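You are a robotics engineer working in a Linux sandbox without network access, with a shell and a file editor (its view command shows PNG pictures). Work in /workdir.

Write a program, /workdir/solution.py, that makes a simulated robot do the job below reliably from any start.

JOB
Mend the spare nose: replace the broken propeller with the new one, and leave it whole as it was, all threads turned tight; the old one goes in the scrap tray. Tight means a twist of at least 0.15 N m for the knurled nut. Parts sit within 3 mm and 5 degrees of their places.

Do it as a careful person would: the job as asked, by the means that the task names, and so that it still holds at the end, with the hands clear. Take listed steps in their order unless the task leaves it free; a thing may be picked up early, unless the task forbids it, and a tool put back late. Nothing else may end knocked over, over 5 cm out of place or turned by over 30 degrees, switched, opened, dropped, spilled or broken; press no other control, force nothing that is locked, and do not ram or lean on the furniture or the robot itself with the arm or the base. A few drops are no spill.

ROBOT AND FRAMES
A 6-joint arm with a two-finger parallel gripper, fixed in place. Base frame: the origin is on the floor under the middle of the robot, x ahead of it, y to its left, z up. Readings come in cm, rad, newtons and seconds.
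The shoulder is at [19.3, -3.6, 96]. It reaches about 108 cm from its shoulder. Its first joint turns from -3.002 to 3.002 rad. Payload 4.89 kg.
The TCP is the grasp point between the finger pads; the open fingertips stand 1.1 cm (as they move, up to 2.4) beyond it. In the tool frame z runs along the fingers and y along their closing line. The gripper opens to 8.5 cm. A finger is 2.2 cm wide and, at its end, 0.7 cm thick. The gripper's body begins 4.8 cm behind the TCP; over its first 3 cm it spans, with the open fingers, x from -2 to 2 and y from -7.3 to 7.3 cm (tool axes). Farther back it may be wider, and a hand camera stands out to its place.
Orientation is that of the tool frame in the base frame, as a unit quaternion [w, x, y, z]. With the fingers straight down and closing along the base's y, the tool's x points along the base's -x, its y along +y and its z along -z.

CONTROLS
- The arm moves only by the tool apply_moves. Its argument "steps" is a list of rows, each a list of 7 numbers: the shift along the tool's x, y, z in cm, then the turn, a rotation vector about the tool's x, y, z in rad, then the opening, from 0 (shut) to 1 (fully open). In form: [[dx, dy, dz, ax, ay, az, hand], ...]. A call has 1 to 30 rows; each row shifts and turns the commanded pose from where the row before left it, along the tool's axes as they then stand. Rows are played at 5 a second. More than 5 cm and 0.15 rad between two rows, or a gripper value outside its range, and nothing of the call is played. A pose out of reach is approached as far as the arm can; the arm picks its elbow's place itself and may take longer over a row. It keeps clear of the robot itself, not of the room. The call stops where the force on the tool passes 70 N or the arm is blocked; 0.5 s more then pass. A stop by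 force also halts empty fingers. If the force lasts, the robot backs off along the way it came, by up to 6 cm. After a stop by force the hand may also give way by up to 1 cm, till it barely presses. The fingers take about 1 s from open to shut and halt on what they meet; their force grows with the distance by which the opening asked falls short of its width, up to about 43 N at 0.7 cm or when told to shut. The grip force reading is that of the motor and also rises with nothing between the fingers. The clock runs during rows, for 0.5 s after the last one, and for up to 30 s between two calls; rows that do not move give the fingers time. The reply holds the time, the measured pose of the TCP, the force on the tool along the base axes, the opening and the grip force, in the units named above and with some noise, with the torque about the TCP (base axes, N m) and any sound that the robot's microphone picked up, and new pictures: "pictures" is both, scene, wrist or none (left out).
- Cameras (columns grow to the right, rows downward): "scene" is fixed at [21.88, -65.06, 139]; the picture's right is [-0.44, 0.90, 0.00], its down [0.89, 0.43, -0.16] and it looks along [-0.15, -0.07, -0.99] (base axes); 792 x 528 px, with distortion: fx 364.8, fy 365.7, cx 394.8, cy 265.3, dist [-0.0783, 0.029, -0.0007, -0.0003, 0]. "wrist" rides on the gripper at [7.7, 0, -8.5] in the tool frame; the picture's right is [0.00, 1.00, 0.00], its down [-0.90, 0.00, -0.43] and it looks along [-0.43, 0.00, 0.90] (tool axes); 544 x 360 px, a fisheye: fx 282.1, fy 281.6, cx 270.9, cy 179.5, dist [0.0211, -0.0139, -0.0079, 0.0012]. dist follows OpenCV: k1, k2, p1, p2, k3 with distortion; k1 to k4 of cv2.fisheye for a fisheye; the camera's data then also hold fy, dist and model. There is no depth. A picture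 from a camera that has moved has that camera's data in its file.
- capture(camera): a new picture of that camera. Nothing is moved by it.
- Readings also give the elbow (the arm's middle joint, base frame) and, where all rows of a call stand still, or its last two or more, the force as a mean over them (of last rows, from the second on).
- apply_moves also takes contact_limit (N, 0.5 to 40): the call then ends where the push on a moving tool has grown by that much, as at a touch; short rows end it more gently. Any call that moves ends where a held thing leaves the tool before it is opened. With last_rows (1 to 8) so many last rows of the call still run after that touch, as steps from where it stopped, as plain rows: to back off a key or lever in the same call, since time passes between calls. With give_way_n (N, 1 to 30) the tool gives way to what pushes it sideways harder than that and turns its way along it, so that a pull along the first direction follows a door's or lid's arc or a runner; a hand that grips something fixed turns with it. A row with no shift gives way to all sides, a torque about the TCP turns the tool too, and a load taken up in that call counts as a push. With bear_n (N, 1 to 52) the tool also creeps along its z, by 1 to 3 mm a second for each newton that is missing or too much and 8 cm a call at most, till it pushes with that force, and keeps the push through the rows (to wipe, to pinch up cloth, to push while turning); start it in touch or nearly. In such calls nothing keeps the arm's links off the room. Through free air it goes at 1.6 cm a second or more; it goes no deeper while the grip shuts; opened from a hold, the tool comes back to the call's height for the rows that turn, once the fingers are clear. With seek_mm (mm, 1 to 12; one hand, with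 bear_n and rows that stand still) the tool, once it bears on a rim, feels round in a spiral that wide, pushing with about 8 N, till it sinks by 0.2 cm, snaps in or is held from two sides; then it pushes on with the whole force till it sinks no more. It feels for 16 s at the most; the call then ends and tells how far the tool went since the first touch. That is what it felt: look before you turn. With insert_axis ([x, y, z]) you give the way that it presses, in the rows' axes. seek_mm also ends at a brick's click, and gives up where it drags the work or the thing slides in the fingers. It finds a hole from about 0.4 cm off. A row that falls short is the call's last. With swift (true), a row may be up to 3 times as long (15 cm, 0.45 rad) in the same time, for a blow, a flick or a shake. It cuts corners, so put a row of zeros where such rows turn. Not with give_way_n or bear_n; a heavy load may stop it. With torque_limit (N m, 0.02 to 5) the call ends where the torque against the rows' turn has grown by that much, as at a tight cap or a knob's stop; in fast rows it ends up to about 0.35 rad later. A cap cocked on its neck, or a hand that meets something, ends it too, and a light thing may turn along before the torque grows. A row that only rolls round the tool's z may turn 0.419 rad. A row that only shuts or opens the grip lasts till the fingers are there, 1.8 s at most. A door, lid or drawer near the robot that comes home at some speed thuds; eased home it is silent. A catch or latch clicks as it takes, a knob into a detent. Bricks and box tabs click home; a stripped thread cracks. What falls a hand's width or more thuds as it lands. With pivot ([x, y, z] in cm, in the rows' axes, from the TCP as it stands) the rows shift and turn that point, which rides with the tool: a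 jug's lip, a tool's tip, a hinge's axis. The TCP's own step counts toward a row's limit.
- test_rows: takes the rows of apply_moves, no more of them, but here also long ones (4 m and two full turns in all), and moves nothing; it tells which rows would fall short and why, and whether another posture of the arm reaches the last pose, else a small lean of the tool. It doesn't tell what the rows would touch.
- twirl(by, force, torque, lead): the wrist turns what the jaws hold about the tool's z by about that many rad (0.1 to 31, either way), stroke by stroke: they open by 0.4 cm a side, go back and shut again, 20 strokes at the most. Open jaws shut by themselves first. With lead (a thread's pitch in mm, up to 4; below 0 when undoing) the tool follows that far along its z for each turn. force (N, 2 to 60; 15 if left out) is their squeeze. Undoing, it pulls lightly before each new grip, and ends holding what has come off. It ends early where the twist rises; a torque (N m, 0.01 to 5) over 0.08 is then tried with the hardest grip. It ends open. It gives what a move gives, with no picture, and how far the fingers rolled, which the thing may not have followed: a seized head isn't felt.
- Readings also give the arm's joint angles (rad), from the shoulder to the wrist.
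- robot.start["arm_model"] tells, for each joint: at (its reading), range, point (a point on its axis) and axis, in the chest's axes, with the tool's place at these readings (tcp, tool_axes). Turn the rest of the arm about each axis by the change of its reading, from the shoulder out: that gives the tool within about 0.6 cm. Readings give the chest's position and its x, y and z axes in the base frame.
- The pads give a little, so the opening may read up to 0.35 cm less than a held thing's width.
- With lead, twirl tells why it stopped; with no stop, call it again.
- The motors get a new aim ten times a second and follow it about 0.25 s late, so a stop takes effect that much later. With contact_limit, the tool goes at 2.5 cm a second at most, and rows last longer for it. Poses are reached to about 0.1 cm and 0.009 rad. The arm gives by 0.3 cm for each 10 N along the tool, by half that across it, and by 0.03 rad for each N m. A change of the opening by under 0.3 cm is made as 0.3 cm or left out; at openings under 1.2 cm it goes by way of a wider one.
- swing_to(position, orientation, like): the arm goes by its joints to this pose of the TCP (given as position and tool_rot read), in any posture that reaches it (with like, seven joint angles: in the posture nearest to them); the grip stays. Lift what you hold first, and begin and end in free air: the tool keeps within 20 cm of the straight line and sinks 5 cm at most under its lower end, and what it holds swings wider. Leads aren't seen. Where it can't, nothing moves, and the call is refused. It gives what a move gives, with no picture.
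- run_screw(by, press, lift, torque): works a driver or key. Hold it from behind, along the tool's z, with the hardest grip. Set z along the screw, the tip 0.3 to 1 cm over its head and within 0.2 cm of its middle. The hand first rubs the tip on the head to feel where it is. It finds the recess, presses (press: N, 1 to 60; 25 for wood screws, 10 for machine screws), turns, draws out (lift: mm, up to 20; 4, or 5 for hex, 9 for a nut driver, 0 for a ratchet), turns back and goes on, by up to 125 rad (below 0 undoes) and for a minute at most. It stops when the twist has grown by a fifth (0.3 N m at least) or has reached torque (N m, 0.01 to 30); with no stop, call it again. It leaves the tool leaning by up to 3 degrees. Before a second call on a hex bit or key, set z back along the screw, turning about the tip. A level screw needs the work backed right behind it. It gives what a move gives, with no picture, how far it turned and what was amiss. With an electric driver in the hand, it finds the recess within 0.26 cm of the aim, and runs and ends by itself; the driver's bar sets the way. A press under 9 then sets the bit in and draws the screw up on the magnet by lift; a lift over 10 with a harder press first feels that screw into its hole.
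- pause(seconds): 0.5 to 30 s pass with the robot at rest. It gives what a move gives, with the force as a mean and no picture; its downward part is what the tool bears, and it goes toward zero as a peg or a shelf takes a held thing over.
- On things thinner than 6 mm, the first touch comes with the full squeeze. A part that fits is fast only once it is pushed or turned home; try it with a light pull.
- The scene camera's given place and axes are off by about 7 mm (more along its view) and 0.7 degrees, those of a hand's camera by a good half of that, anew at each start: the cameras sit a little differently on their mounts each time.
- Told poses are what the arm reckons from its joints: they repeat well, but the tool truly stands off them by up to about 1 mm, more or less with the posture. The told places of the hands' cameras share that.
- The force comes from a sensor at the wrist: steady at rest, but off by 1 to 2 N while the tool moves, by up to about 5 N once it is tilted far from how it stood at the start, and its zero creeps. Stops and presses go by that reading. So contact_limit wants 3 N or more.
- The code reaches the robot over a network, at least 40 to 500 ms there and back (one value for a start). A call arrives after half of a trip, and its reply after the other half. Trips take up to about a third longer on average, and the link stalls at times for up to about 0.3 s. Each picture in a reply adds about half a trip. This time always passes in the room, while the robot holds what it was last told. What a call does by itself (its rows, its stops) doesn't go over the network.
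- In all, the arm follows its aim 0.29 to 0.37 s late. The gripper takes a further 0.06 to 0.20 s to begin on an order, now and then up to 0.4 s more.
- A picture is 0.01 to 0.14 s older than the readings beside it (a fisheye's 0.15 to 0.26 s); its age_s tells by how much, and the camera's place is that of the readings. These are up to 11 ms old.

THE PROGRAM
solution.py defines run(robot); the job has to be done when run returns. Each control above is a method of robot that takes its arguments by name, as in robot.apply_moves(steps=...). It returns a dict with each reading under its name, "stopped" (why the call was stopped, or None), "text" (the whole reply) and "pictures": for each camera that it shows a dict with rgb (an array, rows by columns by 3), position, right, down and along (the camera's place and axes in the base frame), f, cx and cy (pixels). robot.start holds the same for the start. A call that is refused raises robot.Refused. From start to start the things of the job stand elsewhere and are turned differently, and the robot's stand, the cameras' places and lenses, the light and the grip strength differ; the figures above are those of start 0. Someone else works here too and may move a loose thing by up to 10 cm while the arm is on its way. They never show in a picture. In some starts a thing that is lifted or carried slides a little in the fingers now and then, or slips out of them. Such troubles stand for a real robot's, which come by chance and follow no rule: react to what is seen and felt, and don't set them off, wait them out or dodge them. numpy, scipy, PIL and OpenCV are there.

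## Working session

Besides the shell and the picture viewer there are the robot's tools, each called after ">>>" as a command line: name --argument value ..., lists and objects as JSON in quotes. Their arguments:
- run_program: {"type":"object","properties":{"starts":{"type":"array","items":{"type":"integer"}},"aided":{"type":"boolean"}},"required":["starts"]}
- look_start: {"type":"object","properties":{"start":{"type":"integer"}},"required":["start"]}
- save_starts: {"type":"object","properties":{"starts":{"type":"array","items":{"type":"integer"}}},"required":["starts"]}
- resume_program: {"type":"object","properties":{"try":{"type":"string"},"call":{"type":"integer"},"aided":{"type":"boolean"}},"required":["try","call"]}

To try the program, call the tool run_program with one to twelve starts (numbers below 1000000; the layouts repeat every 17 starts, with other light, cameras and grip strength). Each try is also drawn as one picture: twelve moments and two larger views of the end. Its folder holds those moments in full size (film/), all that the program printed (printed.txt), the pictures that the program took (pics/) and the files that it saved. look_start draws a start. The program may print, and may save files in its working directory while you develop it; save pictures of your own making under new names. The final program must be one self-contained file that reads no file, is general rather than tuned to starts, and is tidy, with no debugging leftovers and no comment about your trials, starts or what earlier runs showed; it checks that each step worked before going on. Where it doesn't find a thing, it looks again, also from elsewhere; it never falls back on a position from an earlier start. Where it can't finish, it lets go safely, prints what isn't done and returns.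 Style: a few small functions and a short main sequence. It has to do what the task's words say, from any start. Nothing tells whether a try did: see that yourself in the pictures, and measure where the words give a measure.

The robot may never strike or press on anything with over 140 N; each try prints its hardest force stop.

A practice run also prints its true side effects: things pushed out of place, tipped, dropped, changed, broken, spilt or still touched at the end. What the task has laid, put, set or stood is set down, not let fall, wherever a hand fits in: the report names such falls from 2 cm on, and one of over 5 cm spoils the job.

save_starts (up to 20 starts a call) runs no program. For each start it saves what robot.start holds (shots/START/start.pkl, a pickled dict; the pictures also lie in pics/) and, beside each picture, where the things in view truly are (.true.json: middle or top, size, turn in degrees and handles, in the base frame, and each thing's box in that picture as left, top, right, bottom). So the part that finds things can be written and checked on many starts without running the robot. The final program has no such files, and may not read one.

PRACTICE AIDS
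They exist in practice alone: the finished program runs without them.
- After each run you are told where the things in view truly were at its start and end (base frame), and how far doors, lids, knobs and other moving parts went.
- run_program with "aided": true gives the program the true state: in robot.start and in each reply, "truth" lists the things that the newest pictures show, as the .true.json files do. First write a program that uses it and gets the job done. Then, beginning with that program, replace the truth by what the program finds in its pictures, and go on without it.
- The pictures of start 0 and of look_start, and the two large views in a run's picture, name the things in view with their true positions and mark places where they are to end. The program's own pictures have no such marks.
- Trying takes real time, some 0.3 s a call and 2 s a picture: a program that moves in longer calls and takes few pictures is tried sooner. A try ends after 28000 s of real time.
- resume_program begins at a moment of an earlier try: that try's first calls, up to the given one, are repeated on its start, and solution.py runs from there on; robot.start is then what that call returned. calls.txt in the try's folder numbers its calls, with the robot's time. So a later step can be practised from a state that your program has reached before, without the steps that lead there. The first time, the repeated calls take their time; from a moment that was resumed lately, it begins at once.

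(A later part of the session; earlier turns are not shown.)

>>> run_program --starts '[303,307,312,313,314,315,316,317,318,319,320,321]' --aided true

```text
start 303: the program ran to its end; ended at 932 s after 284 calls; force stops 0; side effects: none; picture: runs/055_start303/film.png
truly, at the start (base frame, cm): new propeller middle [27.5, -64.3, 76.5], turned -45.0 degrees; spinner cone middle [20.4, -78.4, 86.8], turned -135.0 degrees; broken propeller middle [19.5, -79.4, 83.9], turned -135.0 degrees; scrap tray top [13.5, -91.9, 74.4], turned -131.0 degrees; brown carton back bottom flap middle [45.1, -32.0, 75.0], turned to 0.0 degrees (shut 90.0, open 0.0); brown carton back wall middle [50.7, -37.6, 75.0], turned to 178.0 degrees (shut 90.0, open 0.0); brown carton front bottom flap middle [54.6, -22.5, 74.2], turned to 0.0 degrees (shut 90.0, open 0.0); brown carton left bottom flap middle [56.8, -20.8, 74.8], turned to 0.0 degrees (shut 90.0, open 0.0); brown carton left wall middle [62.2, -26.1, 74.8], turned to 2.0 degrees (shut 90.0, open 0.0); brown carton back top flap middle [56.3, -43.2, 75.0], turned to 0.0 degrees (shut 90.0, open 0.0); brown carton left top flap middle [67.5, -31.4, 74.8], turned to 0.0 degrees (shut 90.0, open 0.0); brown carton front top flap middle [65.8, -33.6, 74.2], turned to 0.0 degrees (shut 90.0, open 0.0)
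truly, at the end (base frame, cm): new propeller middle [20.4, -78.4, 83.9], turned -135.0 degrees; spinner cone middle [20.4, -78.4, 86.8], turned -135.0 degrees; broken propeller middle [12.9, -91.7, 74.9], turned -42.0 degrees; red tape gun middle [37.2, -55.1, 76.9], turned -43.0 degrees; scrap tray middle [13.5, -91.9, 75.3], turned -131.0 degrees
truly, parts that move: brown carton back bottom flap turns from 90 (shut) to 0 (open) degrees: 0 at the start, 0 to 0 on the way, 0 at the end; brown carton back wall turns from 90 (shut) to 0 (open) degrees: 178 at the start, 178 to 178 on the way, 178 at the end; brown carton front bottom flap turns from 90 (shut) to 0 (open) degrees: 0 at the start, 0 to 0 on the way, 0 at the end; brown carton left bottom flap turns from 90 (shut) to 0 (open) degrees: 0 at the start, 0 to 0 on the way, 0 at the end; brown carton left wall turns from 90 (shut) to 0 (open) degrees: 2 at the start, 2 to 2 on the way, 2 at the end; brown carton back top flap turns from 90 (shut) to 0 (open) degrees: 0 at the start, 0 to 0 on the way, 0 at the end; brown carton left top flap turns from 90 (shut) to 0 (open) degrees: 0 at the start, 0 to 0 on the way, 0 at the end; brown carton front top flap turns from 90 (shut) to 0 (open) degrees: 0 at the start, 0 to 0 on the way, 0 at the end
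[281] The nose is mended.

start 307: the program ran to its end; ended at 871 s after 260 calls; force stops 0; side effects: none; picture: runs/055_start307/film.png
truly, at the start (base frame, cm): new propeller middle [31.0, -53.7, 76.5], turned -45.0 degrees; spinner cone middle [24.0, -67.8, 86.8], turned -135.0 degrees; broken propeller middle [23.0, -68.8, 83.9], turned -135.0 degrees; scrap tray top [9.8, -77.5, 74.4], turned -114.0 degrees
truly, at the end (base frame, cm): new propeller middle [23.9, -67.9, 83.9], turned -135.0 degrees; spinner cone middle [24.0, -67.8, 86.8], turned -135.0 degrees; broken propeller middle [9.0, -77.5, 74.9], turned -22.0 degrees; scrap tray top [9.8, -77.5, 74.4], turned -114.0 degrees; red tape gun middle [40.8, -44.4, 76.9], turned -43.0 degrees; scrap tray middle [9.8, -77.5, 75.3], turned -114.0 degrees; propeller leaflet middle [43.2, -86.0, 87.3], turned -136.0 degrees
truly, parts that move: brown carton left bottom flap turns from 90 (shut) to 0 (open) degrees: 0 at the start, 0 to 0 on the way, 0 at the end; brown carton left wall turns from 90 (shut) to 0 (open) degrees: 2 at the start, 2 to 2 on the way, 2 at the end; brown carton front bottom flap turns from 90 (shut) to 0 (open) degrees: 0 at the start, 0 to 0 on the way, 0 at the end; brown carton right top flap turns from 90 (shut) to 0 (open) degrees: -0 at the start, -0 to -0 on the way, -0 at the end; brown carton right wall turns from 90 (shut) to 0 (open) degrees: 2 at the start, 2 to 2 on the way, 2 at the end; brown carton right bottom flap turns from 90 (shut) to 0 (open) degrees: -0 at the start, -0 to -0 on the way, -0 at the end; brown carton back wall turns from 90 (shut) to 0 (open) degrees: 178 at the start, 178 to 178 on the way, 178 at the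 end; brown carton back top flap turns from 90 (shut) to 0 (open) degrees: 0 at the start, 0 to 0 on the way, 0 at the end
[257] The nose is mended.

start 312: the program ran to its end; ended at 822 s after 323 calls; force stops 0; side effects: none; picture: runs/055_start312/film.png
truly, at the start (base frame, cm): new propeller middle [27.5, -71.4, 76.5], turned -45.0 degrees; spinner cone middle [20.4, -85.5, 86.8], turned -135.0 degrees; broken propeller middle [19.5, -86.4, 83.9], turned -135.0 degrees; scrap tray top [12.5, -96.4, 74.4], turned -127.0 degrees
truly, at the end (base frame, cm): new propeller middle [20.4, -85.4, 83.9], turned -135.0 degrees; spinner cone middle [20.4, -85.5, 86.8], turned -135.0 degrees; broken propeller middle [11.9, -96.1, 74.9], turned -36.0 degrees; scrap tray top [12.5, -96.4, 74.4], turned -127.0 degrees; red tape gun middle [37.2, -62.1, 76.9], turned -43.0 degrees; scrap tray middle [12.5, -96.4, 75.3], turned -127.0 degrees
truly, parts that move: brown carton right wall turns from 90 (shut) to 0 (open) degrees: 2 at the start, 2 to 2 on the way, 2 at the end; brown carton right top flap turns from 90 (shut) to 0 (open) degrees: -0 at the start, -0 to -0 on the way, -0 at the end; brown carton right bottom flap turns from 90 (shut) to 0 (open) degrees: -0 at the start, -0 to -0 on the way, -0 at the end; brown carton back wall turns from 90 (shut) to 0 (open) degrees: 178 at the start, 178 to 178 on the way, 178 at the end; brown carton back top flap turns from 90 (shut) to 0 (open) degrees: 0 at the start, 0 to 0 on the way, 0 at the end; brown carton back bottom flap turns from 90 (shut) to 0 (open) degrees: 0 at the start, 0 to 0 on the way, 0 at the end
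[319] The nose is mended.

start 313: the program ran to its end; ended at 822 s after 223 calls; force stops 0; side effects: none; picture: runs/055_start313/film.png
truly, at the start (base frame, cm): new propeller middle [54.9, -26.0, 76.5], turned 0.0 degrees; spinner cone middle [59.9, -41.0, 86.8], turned -90.0 degrees; broken propeller middle [59.9, -42.3, 83.9], turned -90.0 degrees; scrap tray top [49.5, -59.1, 74.4], turned -87.0 degrees
truly, at the end (base frame, cm): new propeller middle [60.0, -41.0, 83.9], turned -90.0 degrees; spinner cone middle [59.9, -41.0, 86.8], turned -90.0 degrees; broken propeller middle [49.1, -59.5, 74.9], turned 4.0 degrees; scrap tray top [49.5, -59.1, 74.4], turned -87.0 degrees; red tape gun middle [55.3, -12.6, 76.9], turned 2.0 degrees; scrap tray middle [49.5, -59.1, 75.3], turned -87.0 degrees
truly, parts that move: brown carton right wall turns from 90 (shut) to 0 (open) degrees: 2 at the start, 2 to 2 on the way, 2 at the end; brown carton right top flap turns from 90 (shut) to 0 (open) degrees: -0 at the start, -0 to -0 on the way, -0 at the end; brown carton right bottom flap turns from 90 (shut) to 0 (open) degrees: -0 at the start, -0 to -0 on the way, -0 at the end; brown carton back wall turns from 90 (shut) to 0 (open) degrees: 178 at the start, 178 to 178 on the way, 178 at the end; brown carton back top flap turns from 90 (shut) to 0 (open) degrees: 0 at the start, 0 to 0 on the way, 0 at the end; brown carton back bottom flap turns from 90 (shut) to 0 (open) degrees: 0 at the start, 0 to 0 on the way, 0 at the end
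[220] The nose is mended.

start 314: the program ran to its end; ended at 873 s after 267 calls; force stops 0; side effects: none; picture: runs/055_start314/film.png
truly, at the start (base frame, cm): new propeller middle [59.9, -31.0, 76.5], turned 0.0 degrees; spinner cone middle [64.9, -46.0, 86.8], turned -90.0 degrees; broken propeller middle [64.9, -47.3, 83.9], turned -90.0 degrees; scrap tray top [63.7, -67.7, 74.4], turned -89.0 degrees; red tape gun middle [60.3, -17.6, 76.9], turned 2.0 degrees; brown carton back wall middle [57.4, 4.3, 75.0], turned to 178.0 degrees (shut 90.0, open 0.0); brown carton back bottom flap middle [49.5, 4.3, 75.0], turned to 0.0 degrees (shut 90.0, open 0.0); brown carton back top flap middle [65.3, 4.3, 75.0], turned to 0.0 degrees (shut 90.0, open 0.0)
truly, at the end (base frame, cm): new propeller middle [65.0, -46.0, 83.9], turned -90.0 degrees; spinner cone middle [64.9, -46.0, 86.8], turned -90.0 degrees; broken propeller middle [63.3, -68.3, 74.9], turned 2.0 degrees; scrap tray top [63.7, -67.7, 74.4], turned -89.0 degrees; red tape gun middle [60.3, -17.6, 76.9], turned 2.0 degrees
truly, parts that move: brown carton back wall turns from 90 (shut) to 0 (open) degrees: 178 at the start, 178 to 178 on the way, 178 at the end; brown carton back bottom flap turns from 90 (shut) to 0 (open) degrees: 0 at the start, 0 to 0 on the way, 0 at the end; brown carton back top flap turns from 90 (shut) to 0 (open) degrees: 0 at the start, 0 to 0 on the way, 0 at the end; brown carton right wall turns from 90 (shut) to 0 (open) degrees: 2 at the start, 2 to 2 on the way, 2 at the end; brown carton right top flap turns from 90 (shut) to 0 (open) degrees: -0 at the start, -0 to -0 on the way, -0 at the end; brown carton right bottom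 flap turns from 90 (shut) to 0 (open) degrees: -0 at the start, -0 to -0 on the way, -0 at the end
[264] The nose is mended.

start 315: the program ran to its end; ended at 835 s after 313 calls; force stops 0; side effects: none; picture: runs/055_start315/film.png
truly, at the start (base frame, cm): new propeller middle [27.5, -71.3, 76.5], turned -45.0 degrees; spinner cone middle [20.4, -85.5, 86.8], turned -135.0 degrees; broken propeller middle [19.5, -86.4, 83.9], turned -135.0 degrees; scrap tray top [1.2, -92.2, 74.4], turned -120.0 degrees
truly, at the end (base frame, cm): new propeller middle [20.4, -85.5, 83.9], turned -135.0 degrees; spinner cone middle [20.4, -85.5, 86.8], turned -135.0 degrees; broken propeller middle [0.2, -91.7, 74.9], turned -30.0 degrees; scrap tray top [1.2, -92.2, 74.4], turned -120.0 degrees; red tape gun middle [37.2, -62.1, 76.9], turned -43.0 degrees; scrap tray middle [1.2, -92.2, 75.3], turned -120.0 degrees
truly, parts that move: brown carton right wall turns from 90 (shut) to 0 (open) degrees: 2 at the start, 2 to 2 on the way, 2 at the end; brown carton right top flap turns from 90 (shut) to 0 (open) degrees: -0 at the start, -0 to -0 on the way, -0 at the end; brown carton right bottom flap turns from 90 (shut) to 0 (open) degrees: -0 at the start, -0 to -0 on the way, -0 at the end; brown carton back wall turns from 90 (shut) to 0 (open) degrees: 178 at the start, 178 to 178 on the way, 178 at the end; brown carton back top flap turns from 90 (shut) to 0 (open) degrees: 0 at the start, 0 to 0 on the way, 0 at the end; brown carton back bottom flap turns from 90 (shut) to 0 (open) degrees: 0 at the start, 0 to 0 on the way, 0 at the end
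[309] The nose is mended.

start 316: the program ran to its end; ended at 920 s after 269 calls; force stops 0; side effects: none; picture: runs/055_start316/film.png
truly, at the start (base frame, cm): new propeller middle [34.6, -57.2, 76.5], turned -45.0 degrees; spinner cone middle [27.5, -71.4, 86.8], turned -135.0 degrees; broken propeller middle [26.5, -72.3, 83.9], turned -135.0 degrees; scrap tray top [9.9, -75.3, 74.4], turned -144.0 degrees
truly, at the end (base frame, cm): new propeller middle [27.5, -71.3, 83.9], turned -135.0 degrees; spinner cone middle [27.5, -71.4, 86.8], turned -135.0 degrees; broken propeller middle [9.1, -74.6, 74.9], turned -52.0 degrees; scrap tray top [9.9, -75.3, 74.4], turned -144.0 degrees; red tape gun middle [44.3, -48.0, 76.9], turned -43.0 degrees; scrap tray middle [9.9, -75.3, 75.3], turned -144.0 degrees; propeller leaflet middle [49.0, -85.8, 87.3], turned -140.0 degrees
truly, parts that move: brown carton left bottom flap turns from 90 (shut) to 0 (open) degrees: 0 at the start, 0 to 0 on the way, 0 at the end; brown carton right wall turns from 90 (shut) to 0 (open) degrees: 2 at the start, 2 to 2 on the way, 2 at the end; brown carton right top flap turns from 90 (shut) to 0 (open) degrees: -0 at the start, -0 to -0 on the way, -0 at the end; brown carton right bottom flap turns from 90 (shut) to 0 (open) degrees: -0 at the start, -0 to -0 on the way, -0 at the end; brown carton back wall turns from 90 (shut) to 0 (open) degrees: 178 at the start, 178 to 178 on the way, 178 at the end; brown carton back top flap turns from 90 (shut) to 0 (open) degrees: 0 at the start, 0 to 0 on the way, 0 at the end; brown carton back bottom flap turns from 90 (shut) to 0 (open) degrees: 0 at the start, 0 to 0 on the way, 0 at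 the end
[266] The nose is mended.

start 317: the program ran to its end; ended at 1469 s after 627 calls; force stops 0; side effects: none; picture: runs/055_start317/film.png
truly, at the start (base frame, cm): new propeller middle [31.0, -67.8, 76.5], turned -45.0 degrees; spinner cone middle [24.0, -82.0, 86.8], turned -135.0 degrees; broken propeller middle [23.0, -82.9, 83.9], turned -135.0 degrees; scrap tray top [4.9, -90.6, 74.4], turned -124.0 degrees
truly, at the end (base frame, cm): new propeller middle [23.9, -81.9, 83.9], turned -135.0 degrees; spinner cone middle [24.0, -82.0, 86.8], turned 13.0 degrees; broken propeller middle [4.4, -90.0, 74.9], turned -33.0 degrees; scrap tray top [4.9, -90.6, 74.4], turned -124.0 degrees; red tape gun middle [40.8, -58.6, 76.9], turned -43.0 degrees; scrap tray middle [4.9, -90.6, 75.3], turned -124.0 degrees
truly, parts that move: brown carton right top flap turns from 90 (shut) to 0 (open) degrees: -0 at the start, -0 to -0 on the way, -0 at the end; brown carton right wall turns from 90 (shut) to 0 (open) degrees: 2 at the start, 2 to 2 on the way, 2 at the end; brown carton right bottom flap turns from 90 (shut) to 0 (open) degrees: -0 at the start, -0 to -0 on the way, -0 at the end; brown carton back wall turns from 90 (shut) to 0 (open) degrees: 178 at the start, 178 to 178 on the way, 178 at the end; brown carton back bottom flap turns from 90 (shut) to 0 (open) degrees: 0 at the start, 0 to 0 on the way, 0 at the end; brown carton back top flap turns from 90 (shut) to 0 (open) degrees: 0 at the start, 0 to 0 on the way, 0 at the end
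[56] spinner cone: it slipped out of the fingers
[139] spinner cone: something is in the way of the fingers
[188] spinner cone: something is in the way of the hand
[207] spinner cone: something is in the way of the fingers
[301] spinner cone: something is in the way
[623] The nose is mended.

start 318: the program ran to its end; ended at 918 s after 263 calls; force stops 0; side effects: none; picture: runs/055_start318/film.png
truly, at the start (base frame, cm): new propeller middle [59.9, -31.0, 76.5], turned 0.0 degrees; spinner cone middle [64.9, -46.0, 86.8], turned -90.0 degrees; broken propeller middle [64.9, -47.3, 83.9], turned -90.0 degrees; scrap tray top [58.2, -65.8, 74.4], turned -83.0 degrees
truly, at the end (base frame, cm): new propeller middle [64.9, -45.9, 83.9], turned -89.0 degrees; spinner cone middle [64.9, -46.0, 86.8], turned -90.0 degrees; broken propeller middle [57.4, -66.3, 74.9], turned 7.0 degrees; scrap tray top [58.2, -65.8, 74.4], turned -83.0 degrees; red tape gun middle [60.3, -17.6, 76.9], turned 2.0 degrees; propeller leaflet middle [88.3, -51.5, 87.3], turned -80.0 degrees; scrap tray middle [58.2, -65.8, 75.3], turned -83.0 degrees
truly, parts that move: brown carton right wall turns from 90 (shut) to 0 (open) degrees: 2 at the start, 2 to 2 on the way, 2 at the end; brown carton right top flap turns from 90 (shut) to 0 (open) degrees: -0 at the start, -0 to -0 on the way, -0 at the end; brown carton right bottom flap turns from 90 (shut) to 0 (open) degrees: -0 at the start, -0 to -0 on the way, -0 at the end; brown carton back wall turns from 90 (shut) to 0 (open) degrees: 178 at the start, 178 to 178 on the way, 178 at the end; brown carton back top flap turns from 90 (shut) to 0 (open) degrees: 0 at the start, 0 to 0 on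 the way, 0 at the end; brown carton back bottom flap turns from 90 (shut) to 0 (open) degrees: 0 at the start, 0 to 0 on the way, 0 at the end
[260] The nose is mended.

start 319: the program ran to its end; ended at 877 s after 261 calls; force stops 0; side effects: none; picture: runs/055_start319/film.png
truly, at the start (base frame, cm): new propeller middle [24.0, -60.7, 76.5], turned -45.0 degrees; spinner cone middle [16.9, -74.9, 86.8], turned -135.0 degrees; broken propeller middle [15.9, -75.8, 83.9], turned -135.0 degrees; scrap tray top [-2.5, -84.4, 74.4], turned -139.0 degrees
truly, at the end (base frame, cm): new propeller middle [16.9, -74.9, 83.9], turned -135.0 degrees; spinner cone middle [16.9, -74.9, 86.8], turned -122.0 degrees; broken propeller middle [-3.4, -84.1, 74.9], turned -49.0 degrees; scrap tray top [-2.5, -84.4, 74.4], turned -139.0 degrees; red tape gun middle [33.7, -51.5, 76.9], turned -43.0 degrees; scrap tray middle [-2.5, -84.4, 75.3], turned -139.0 degrees
truly, parts that move: brown carton right wall turns from 90 (shut) to 0 (open) degrees: 2 at the start, 2 to 2 on the way, 2 at the end; brown carton right top flap turns from 90 (shut) to 0 (open) degrees: -0 at the start, -0 to -0 on the way, -0 at the end; brown carton right bottom flap turns from 90 (shut) to 0 (open) degrees: -0 at the start, -0 to -0 on the way, -0 at the end; brown carton back wall turns from 90 (shut) to 0 (open) degrees: 178 at the start, 178 to 178 on the way, 178 at the end; brown carton back top flap turns from 90 (shut) to 0 (open) degrees: 0 at the start, 0 to 0 on the way, 0 at the end; brown carton back bottom flap turns from 90 (shut) to 0 (open) degrees: 0 at the start, 0 to 0 on the way, 0 at the end
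[258] The nose is mended.

start 320: the program ran to its end; ended at 912 s after 286 calls; force stops 0; side effects: none; picture: runs/055_start320/film.png
truly, at the start (base frame, cm): new propeller middle [27.5, -64.3, 76.5], turned -45.0 degrees; spinner cone middle [20.4, -78.4, 86.8], turned -135.0 degrees; broken propeller middle [19.5, -79.4, 83.9], turned -135.0 degrees; scrap tray top [13.5, -91.9, 74.4], turned -131.0 degrees
truly, at the end (base frame, cm): new propeller middle [20.4, -78.4, 83.9], turned -135.0 degrees; spinner cone middle [20.4, -78.4, 86.8], turned -135.0 degrees; broken propeller middle [12.7, -91.4, 74.9], turned -41.0 degrees; scrap tray top [13.5, -91.9, 74.4], turned -131.0 degrees; red tape gun middle [37.2, -55.1, 76.9], turned -43.0 degrees; scrap tray middle [13.5, -91.9, 75.3], turned -131.0 degrees
truly, parts that move: brown carton right top flap turns from 90 (shut) to 0 (open) degrees: -0 at the start, -0 to -0 on the way, -0 at the end; brown carton right wall turns from 90 (shut) to 0 (open) degrees: 2 at the start, 2 to 2 on the way, 2 at the end; brown carton right bottom flap turns from 90 (shut) to 0 (open) degrees: -0 at the start, -0 to -0 on the way, -0 at the end; brown carton back wall turns from 90 (shut) to 0 (open) degrees: 178 at the start, 178 to 178 on the way, 178 at the end; brown carton back top flap turns from 90 (shut) to 0 (open) degrees: 0 at the start, 0 to 0 on the way, 0 at the end; brown carton back bottom flap turns from 90 (shut) to 0 (open) degrees: 0 at the start, 0 to 0 on the way, 0 at the end
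[283] The nose is mended.

start 321: the program ran to its end; ended at 935 s after 342 calls; force stops 0; side effects: none; picture: runs/055_start321/film.png
truly, at the start (base frame, cm): new propeller middle [27.5, -71.4, 76.5], turned -45.0 degrees; spinner cone middle [20.4, -85.5, 86.8], turned -135.0 degrees; broken propeller middle [19.5, -86.4, 83.9], turned -135.0 degrees; scrap tray top [6.9, -97.5, 74.4], turned -130.0 degrees
truly, at the end (base frame, cm): new propeller middle [20.5, -85.5, 83.9], turned -135.0 degrees; spinner cone middle [20.4, -85.5, 86.8], turned -134.0 degrees; broken propeller middle [6.3, -97.3, 74.9], turned -39.0 degrees; scrap tray top [6.9, -97.5, 74.4], turned -130.0 degrees; red tape gun middle [37.2, -62.1, 76.9], turned -43.0 degrees; scrap tray middle [6.9, -97.5, 75.3], turned -130.0 degrees
truly, parts that move: brown carton left wall turns from 90 (shut) to 0 (open) degrees: 2 at the start, 2 to 2 on the way, 2 at the end; brown carton left top flap turns from 90 (shut) to 0 (open) degrees: 0 at the start, 0 to 0 on the way, 0 at the end; brown carton left bottom flap turns from 90 (shut) to 0 (open) degrees: 0 at the start, 0 to 0 on the way, 0 at the end; brown carton front top flap turns from 90 (shut) to 0 (open) degrees: 0 at the start, 0 to 0 on the way, 0 at the end; brown carton front bottom flap turns from 90 (shut) to 0 (open) degrees: 0 at the start, 0 to 0 on the way, 0 at the end; brown carton back wall turns from 90 (shut) to 0 (open) degrees: 178 at the start, 178 to 178 on the way, 178 at the end; brown carton back top flap turns from 90 (shut) to 0 (open) degrees: 0 at the start, 0 to 0 on the way, 0 at the end; brown carton back bottom flap turns from 90 (shut) to 0 (open) degrees: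 0 at the start, 0 to 0 on the way, 0 at the end
[338] The nose is mended.
```

```bash
cd /workdir && awk '/GRASP spinner/{f=1} /MEASURE_SHAFT/{f=0} f' runs/055_start317/log.txt | grep -v "  pic \|  test " | grep -v "^  #.*q7 [-0-9.]* $" | cut -c1-190 | head -120
```

```text
GRASP spinner cone [ 24.08 -81.85  84.26] [-2.36  0.  ] 0 {'feel': False}
  #48 apply 68.0 [24.07, -81.84, 92.67] [0.2, 0.1, 0.2] -0.02 5.44 q7 0.8 {'contact_limit': 10}
  #49 apply 70.8 [24.12, -81.78, 88.66] [-0.3, -0.1, 0.8] -0.01 5.44 q7 0.9 {'contact_limit': 5}
  #50 apply 74.0 [24.01, -81.87, 87.15] [-0.1, -0.1, 0.5] 0.0 5.44 q7 0.8 {'contact_limit': 4}
PARK spinner cone 
LOWER [  9.44 -75.98  74.56] 
  #52 apply 78.7 [24.02, -81.87, 91.13] [-0.8, 0.1, -0.5] -0.03 4.0 q7 0.9  heard: pop
  #56 apply 82.4 [9.46, -76.0, 92.73] [0.4, -0.5, 0.2] -0.04 0.0 q7 0.7  heard: thud stopped in row 10: the held thing left the tool; the commanded pose is now the measured one
PRINT spinner cone: it slipped out of the fingers
SIGHT spinner cone [  9.46 -76.    73.76] 
 -> sight [ 14.22 -78.54  73.65] [0. 0. 0.]
    truth [14.8, -78.5, 75.7] [72.6, 78.8] -151.0 119
FIT_SHAPE ['red' '1.85' '4.25' '3' '2.08' '1.0' '1.1'] [ 14.22 -78.54  75.05] 
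 -> fit_shape (array([ 12.95, -78.79,  76.34]), np.float64(3.3344341649804936), 2.08)
BEST_STANCE spinner cone {'liked': 0.45}
 -> best_stance (np.float64(3.3344341649804936), 0.25)
GRASP spinner cone [ 13.81 -78.62  74.45] [3.33 0.25] 
  #72 apply 111.7 [15.62, -78.33, 84.74] [-0.1, 0.0, 0.7] 0.03 5.52 q7 1.4 {'contact_limit': 10}
  #73 apply 115.0 [14.15, -78.45, 78.97] [-0.1, -0.9, 0.8] -0.01 5.52 q7 1.4 {'contact_limit': 5}
  #74 apply 118.2 [13.78, -78.68, 77.42] [0.5, -0.4, 0.5] 0.03 5.52 q7 1.4 {'contact_limit': 4}
LOWER [ 10.81 -76.05  76.16] 
  #83 apply 132.8 [2.49, -75.57, 82.96] [0.1, -0.5, -1.1] -0.1 3.88 q7 0.8 {'contact_limit': 10}
  #84 apply 136.3 [7.84, -75.86, 80.29] [-0.1, 0.1, -0.9] -0.17 3.88 q7 0.9 {'contact_limit': 5}
  #85 apply 141.8 [7.87, -75.9, 77.11] [0.2, -0.7, 0.3] -0.09 3.88 q7 0.9 {'contact_limit': 4}
SIGHT spinner cone [  9.44 -75.98  74.56] 
 -> sight [ 17.33 -77.44  74.68] [0. 0. 0.]
    truth [16.7, -77.0, 75.9] [72.3, 79.4] -177.0 135
FIT_SHAPE ['red' '1.85' '4.25' '3' '2.08' '1.0' '1.1'] [ 17.33 -77.44  76.08] 
 -> fit_shape (array([ 18.28, -78.29,  77.14]), np.float64(5.533093045413143), 2.08)
BEST_STANCE spinner cone {'liked': 0.45}
 -> best_stance (np.float64(5.533093045413143), 0.45)
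GRASP spinner cone [ 17.64 -77.69  75.25] [5.53 0.45] 
  #104 apply 174.5 [14.92, -75.18, 85.15] [0.0, -0.4, 0.3] -0.05 5.44 q7 -1.0 {'contact_limit': 10}
  #105 apply 178.0 [16.86, -76.94, 79.74] [-0.1, -0.7, -0.4] -0.03 5.44 q7 -0.9 {'contact_limit': 5}
  #106 apply 181.2 [17.35, -77.39, 78.34] [-0.1, -0.8, 0.1] -0.01 5.44 q7 -0.9 {'contact_limit': 4}
LOWER [ 10.84 -76.06  76.43] 
  #115 apply 197.9 [2.49, -75.75, 83.22] [-0.1, -0.4, -0.8] -0.1 3.96 q7 0.8 {'contact_limit': 10}
  #116 apply 201.2 [7.86, -75.81, 80.31] [-0.4, 0.1, -0.9] -0.17 3.96 q7 0.9 {'contact_limit': 5}
  #117 apply 207.0 [7.69, -75.84, 77.1] [0.1, -0.6, 0.0] -0.11 3.96 q7 0.9 {'contact_limit': 4}
SIGHT spinner cone [  9.44 -75.98  74.56] 
 -> sight [ 18.7  -72.84  73.82] [0. 0. 0.]
    truth [17.9, -73.3, 75.7] [72.4, 79.0] -54.0 122
FIT_SHAPE ['red' '1.85' '4.25' '3' '2.08' '1.0' '1.1'] [ 18.7  -72.84  75.22] 
 -> fit_shape (array([ 19.84, -72.23,  76.33]), np.float64(0.4937778015291757), 2.08)
BEST_STANCE spinner cone {'liked': 0.45}
 -> best_stance (np.float64(0.4937778015291757), 0.45)
GRASP spinner cone [ 19.07 -72.64  74.45] [0.49 0.45] 
  #136 apply 239.0 [15.81, -74.46, 84.31] [-0.1, 0.2, -0.4] -0.1 5.44 q7 -2.3 {'contact_limit': 10}
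  #137 apply 242.6 [18.02, -73.2, 79.05] [-1.3, 1.1, 2.9] -0.15 5.44 q7 -2.3 {'contact_limit': 5}
  #138 apply 243.9 [18.03, -73.19, 79.05] [-0.9, 1.2, 1.3] -0.1 5.44 q7 -2.2 {'contact_limit': 4}
PRINT spinner cone: something is in the way of the fingers
SIGHT spinner cone [ 18.7  -72.84  73.82] 
 -> sight [ 18.69 -72.83  73.91] [0. 0. 0.]
    truth [17.9, -73.3, 75.7] [72.4, 79.0] -54.0 122
FIT_SHAPE ['red' '1.85' '4.25' '3' '2.08' '1.0' '1.1'] [ 18.69 -72.83  75.31] 
 -> fit_shape (array([ 19.85, -72.24,  76.43]), np.float64(0.4852736605630097), 2.08)
BEST_STANCE spinner cone {'liked': 0.45}
 -> best_stance (np.float64(0.4852736605630097), 0)
GRASP spinner cone [ 19.07 -72.64  74.55] [0.49 0.  ] 
  #155 apply 271.7 [19.07, -72.64, 84.89] [-0.1, -0.4, 0.6] 0.0 5.44 q7 -2.1 {'contact_limit': 10}
  #156 apply 275.0 [19.09, -72.58, 78.94] [-0.2, 0.2, 0.0] -0.02 5.44 q7 -2.1 {'contact_limit': 5}
  #157 apply 278.2 [19.06, -72.68, 77.35] [0.4, 0.4, 0.6] 0.01 5.44 q7 -2.1 {'contact_limit': 4}
LOWER [ 10.69 -76.05  75.83] 
  #166 apply 296.5 [2.8, -75.54, 83.42] [-0.1, 0.1, -1.0] -0.17 3.84 q7 0.8 {'contact_limit': 10}
  #167 apply 300.1 [8.22, -75.9, 80.56] [-0.4, -0.1, -1.0] -0.15 3.84 q7 0.9 {'contact_limit': 5}
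  #168 apply 306.0 [8.12, -75.88, 77.18] [-0.2, -0.4, 0.3] -0.14 3.84 q7 0.9 {'contact_limit': 4}
SIGHT spinner cone [  9.44 -75.98  74.56] 
 -> sight [ 14.57 -79.16  74.62] [0. 0. 0.]
    truth [14.4, -78.6, 75.7] [72.4, 78.9] 122.0 120
FIT_SHAPE ['red' '1.85' '4.25' '3' '2.08' '1.0' '1.1'] [ 14.57 -79.16  76.02] 
 -> fit_shape (array([ 14.59, -80.48,  76.67]), np.float64(4.743256126567802), 2.08)
BEST_STANCE spinner cone {'liked': 0.45}
 -> best_stance (np.float64(4.743256126567802), 0.25)
GRASP spinner cone [ 14.57 -79.61  74.78] [4.74 0.25] 
  #187 apply 339.6 [14.47, -77.76, 85.1] [0.0, -0.5, 0.3] -0.02 5.44 q7 -0.1 {'contact_limit': 10}
  #188 apply 343.2 [14.52, -79.19, 79.5] [-0.1, -0.3, 0.3] 0.0 5.44 q7 -0.1 {'contact_limit': 5}
PRINT spinner cone: something is in the way of the hand
SIGHT spinner cone [ 14.57 -79.16  74.62] 
 -> sight [ 14.58 -79.16  74.63] [0. 0. 0.]
    truth [14.4, -78.6, 75.7] [72.4, 78.9] 122.0 120
FIT_SHAPE ['red' '1.85' '4.25' '3' '2.08' '1.0' '1.1'] [ 14.58 -79.16  76.03] 
 -> fit_shape (array([ 14.6 , -80.47,  76.6 ]), np.float64(4.7466149388360215), 2.08)
BEST_STANCE spinner cone {'liked': 0.45}
 -> best_stance (np.float64(4.7466149388360215), 0.45)
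GRASP spinner cone [ 14.57 -79.6   74.71] [4.75 0.45] 
  #204 apply 368.3 [14.47, -75.83, 84.52] [0.3, -1.3, 0.2] -0.01 5.44 q7 -0.1 {'contact_limit': 10}
  #205 apply 371.6 [14.51, -78.56, 79.24] [0.1, -0.9, 0.6] -0.01 5.44 q7 -0.1 {'contact_limit': 5}
  #206 apply 373.4 [14.51, -78.75, 78.91] [-0.1, -0.2, 0.4] -0.01 5.44 q7 -0.1 {'contact_limit': 4}
PRINT spinner cone: something is in the way of the fingers
SIGHT spinner cone [ 14.58 -79.16  74.63] 
 -> sight [ 14.55 -79.17  74.65] [0. 0. 0.]
    truth [14.4, -78.6, 75.7] [72.4, 78.9] 122.0 120
FIT_SHAPE ['red' '1.85' '4.25' '3' '2.08' '1.0' '1.1'] [ 14.55 -79.17  76.05] 
 -> fit_shape (array([ 14.57, -80.48,  76.61]), np.float64(4.748536837710863), 2.08)
BEST_STANCE spinner cone {'liked': 0.45}
 -> best_stance (np.float64(4.748536837710863), 0)
GRASP spinner cone [ 14.54 -79.6   74.72] [4.75 0.  ] 
  #223 apply 399.6 [14.59, -79.55, 85.05] [-0.6, -0.6, 0.6] -0.04 5.44 q7 -0.1 {'contact_limit': 10}
  #224 apply 403.0 [14.47, -79.59, 79.01] [-0.3, -0.3, 0.5] -0.02 5.44 q7 -0.1 {'contact_limit': 5}
  #225 apply 405.7 [14.46, -79.62, 77.9] [-0.5, -0.3, 0.5] -0.04 5.44 q7 -0.1 {'contact_limit': 4}
LOWER [ 10.69 -76.05  75.83] 
  #235 apply 422.2 [2.86, -75.7, 83.41] [-0.1, -0.4, -1.1] -0.1 3.88 q7 0.8 {'contact_limit': 10}
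  #236 apply 425.7 [8.18, -75.89, 80.5] [-0.2, 0.2, -1.0] -0.17 3.88 q7 0.9 {'contact_limit': 5}
  #237 apply 430.4 [8.2, -75.87, 77.85] [-0.2, 0.1, 0.0] -0.2 3.88 q7 0.9 {'contact_limit': 4}
SIGHT spinner cone [  9.44 -75.98  74.56] 
 -> sight [ 16.9  -78.11  74.64] [0. 0. 0.]
    truth [16.2, -77.7, 75.9] [72.3, 79.5] 8.0 137
FIT_SHAPE ['red' '1.85' '4.25' '3' '2.08' '1.0' '1.1'] [ 16.9  -78.11  76.04] 
 -> fit_shape (array([ 17.93, -79.03,  76.83]), np.float64(5.521245580664051), 2.08)
BEST_STANCE spinner cone {'liked': 0.45}
 -> best_stance (np.float64(5.521245580664051), 0.45)
GRASP spinner cone [ 17.3  -78.42  74.94] [5.52 0.45] 
  #256 apply 462.7 [14.64, -75.83, 84.83] [0.1, -0.5, -0.1] -0.03 5.44 q7 -0.9 {'contact_limit': 10}
  #257 apply 466.2 [16.52, -77.68, 79.4] [0.3, -0.4, 0.1] -0.07 5.44 q7 -0.9 {'contact_limit': 5}
  #258 apply 469.4 [16.98, -78.09, 77.99] [-0.7, -0.7, 0.4] -0.02 5.44 q7 -0.9 {'contact_limit': 4}
LOWER [ 10.84 -76.06  76.43] 
  #267 apply 486.1 [2.41, -75.8, 83.21] [0.0, -0.1, -0.2] -0.14 3.88 q7 0.8 {'contact_limit': 10}
  #268 apply 489.6 [7.74, -75.77, 80.45] [-0.7, -0.6, -1.4] -0.09 3.88 q7 0.9 {'contact_limit': 5}
  #269 apply 495.5 [7.77, -75.77, 76.93] [0.0, -0.4, 0.2] -0.14 3.88 q7 0.9 {'contact_limit': 4}
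SIGHT spinner cone [  9.44 -75.98  74.56] 
```

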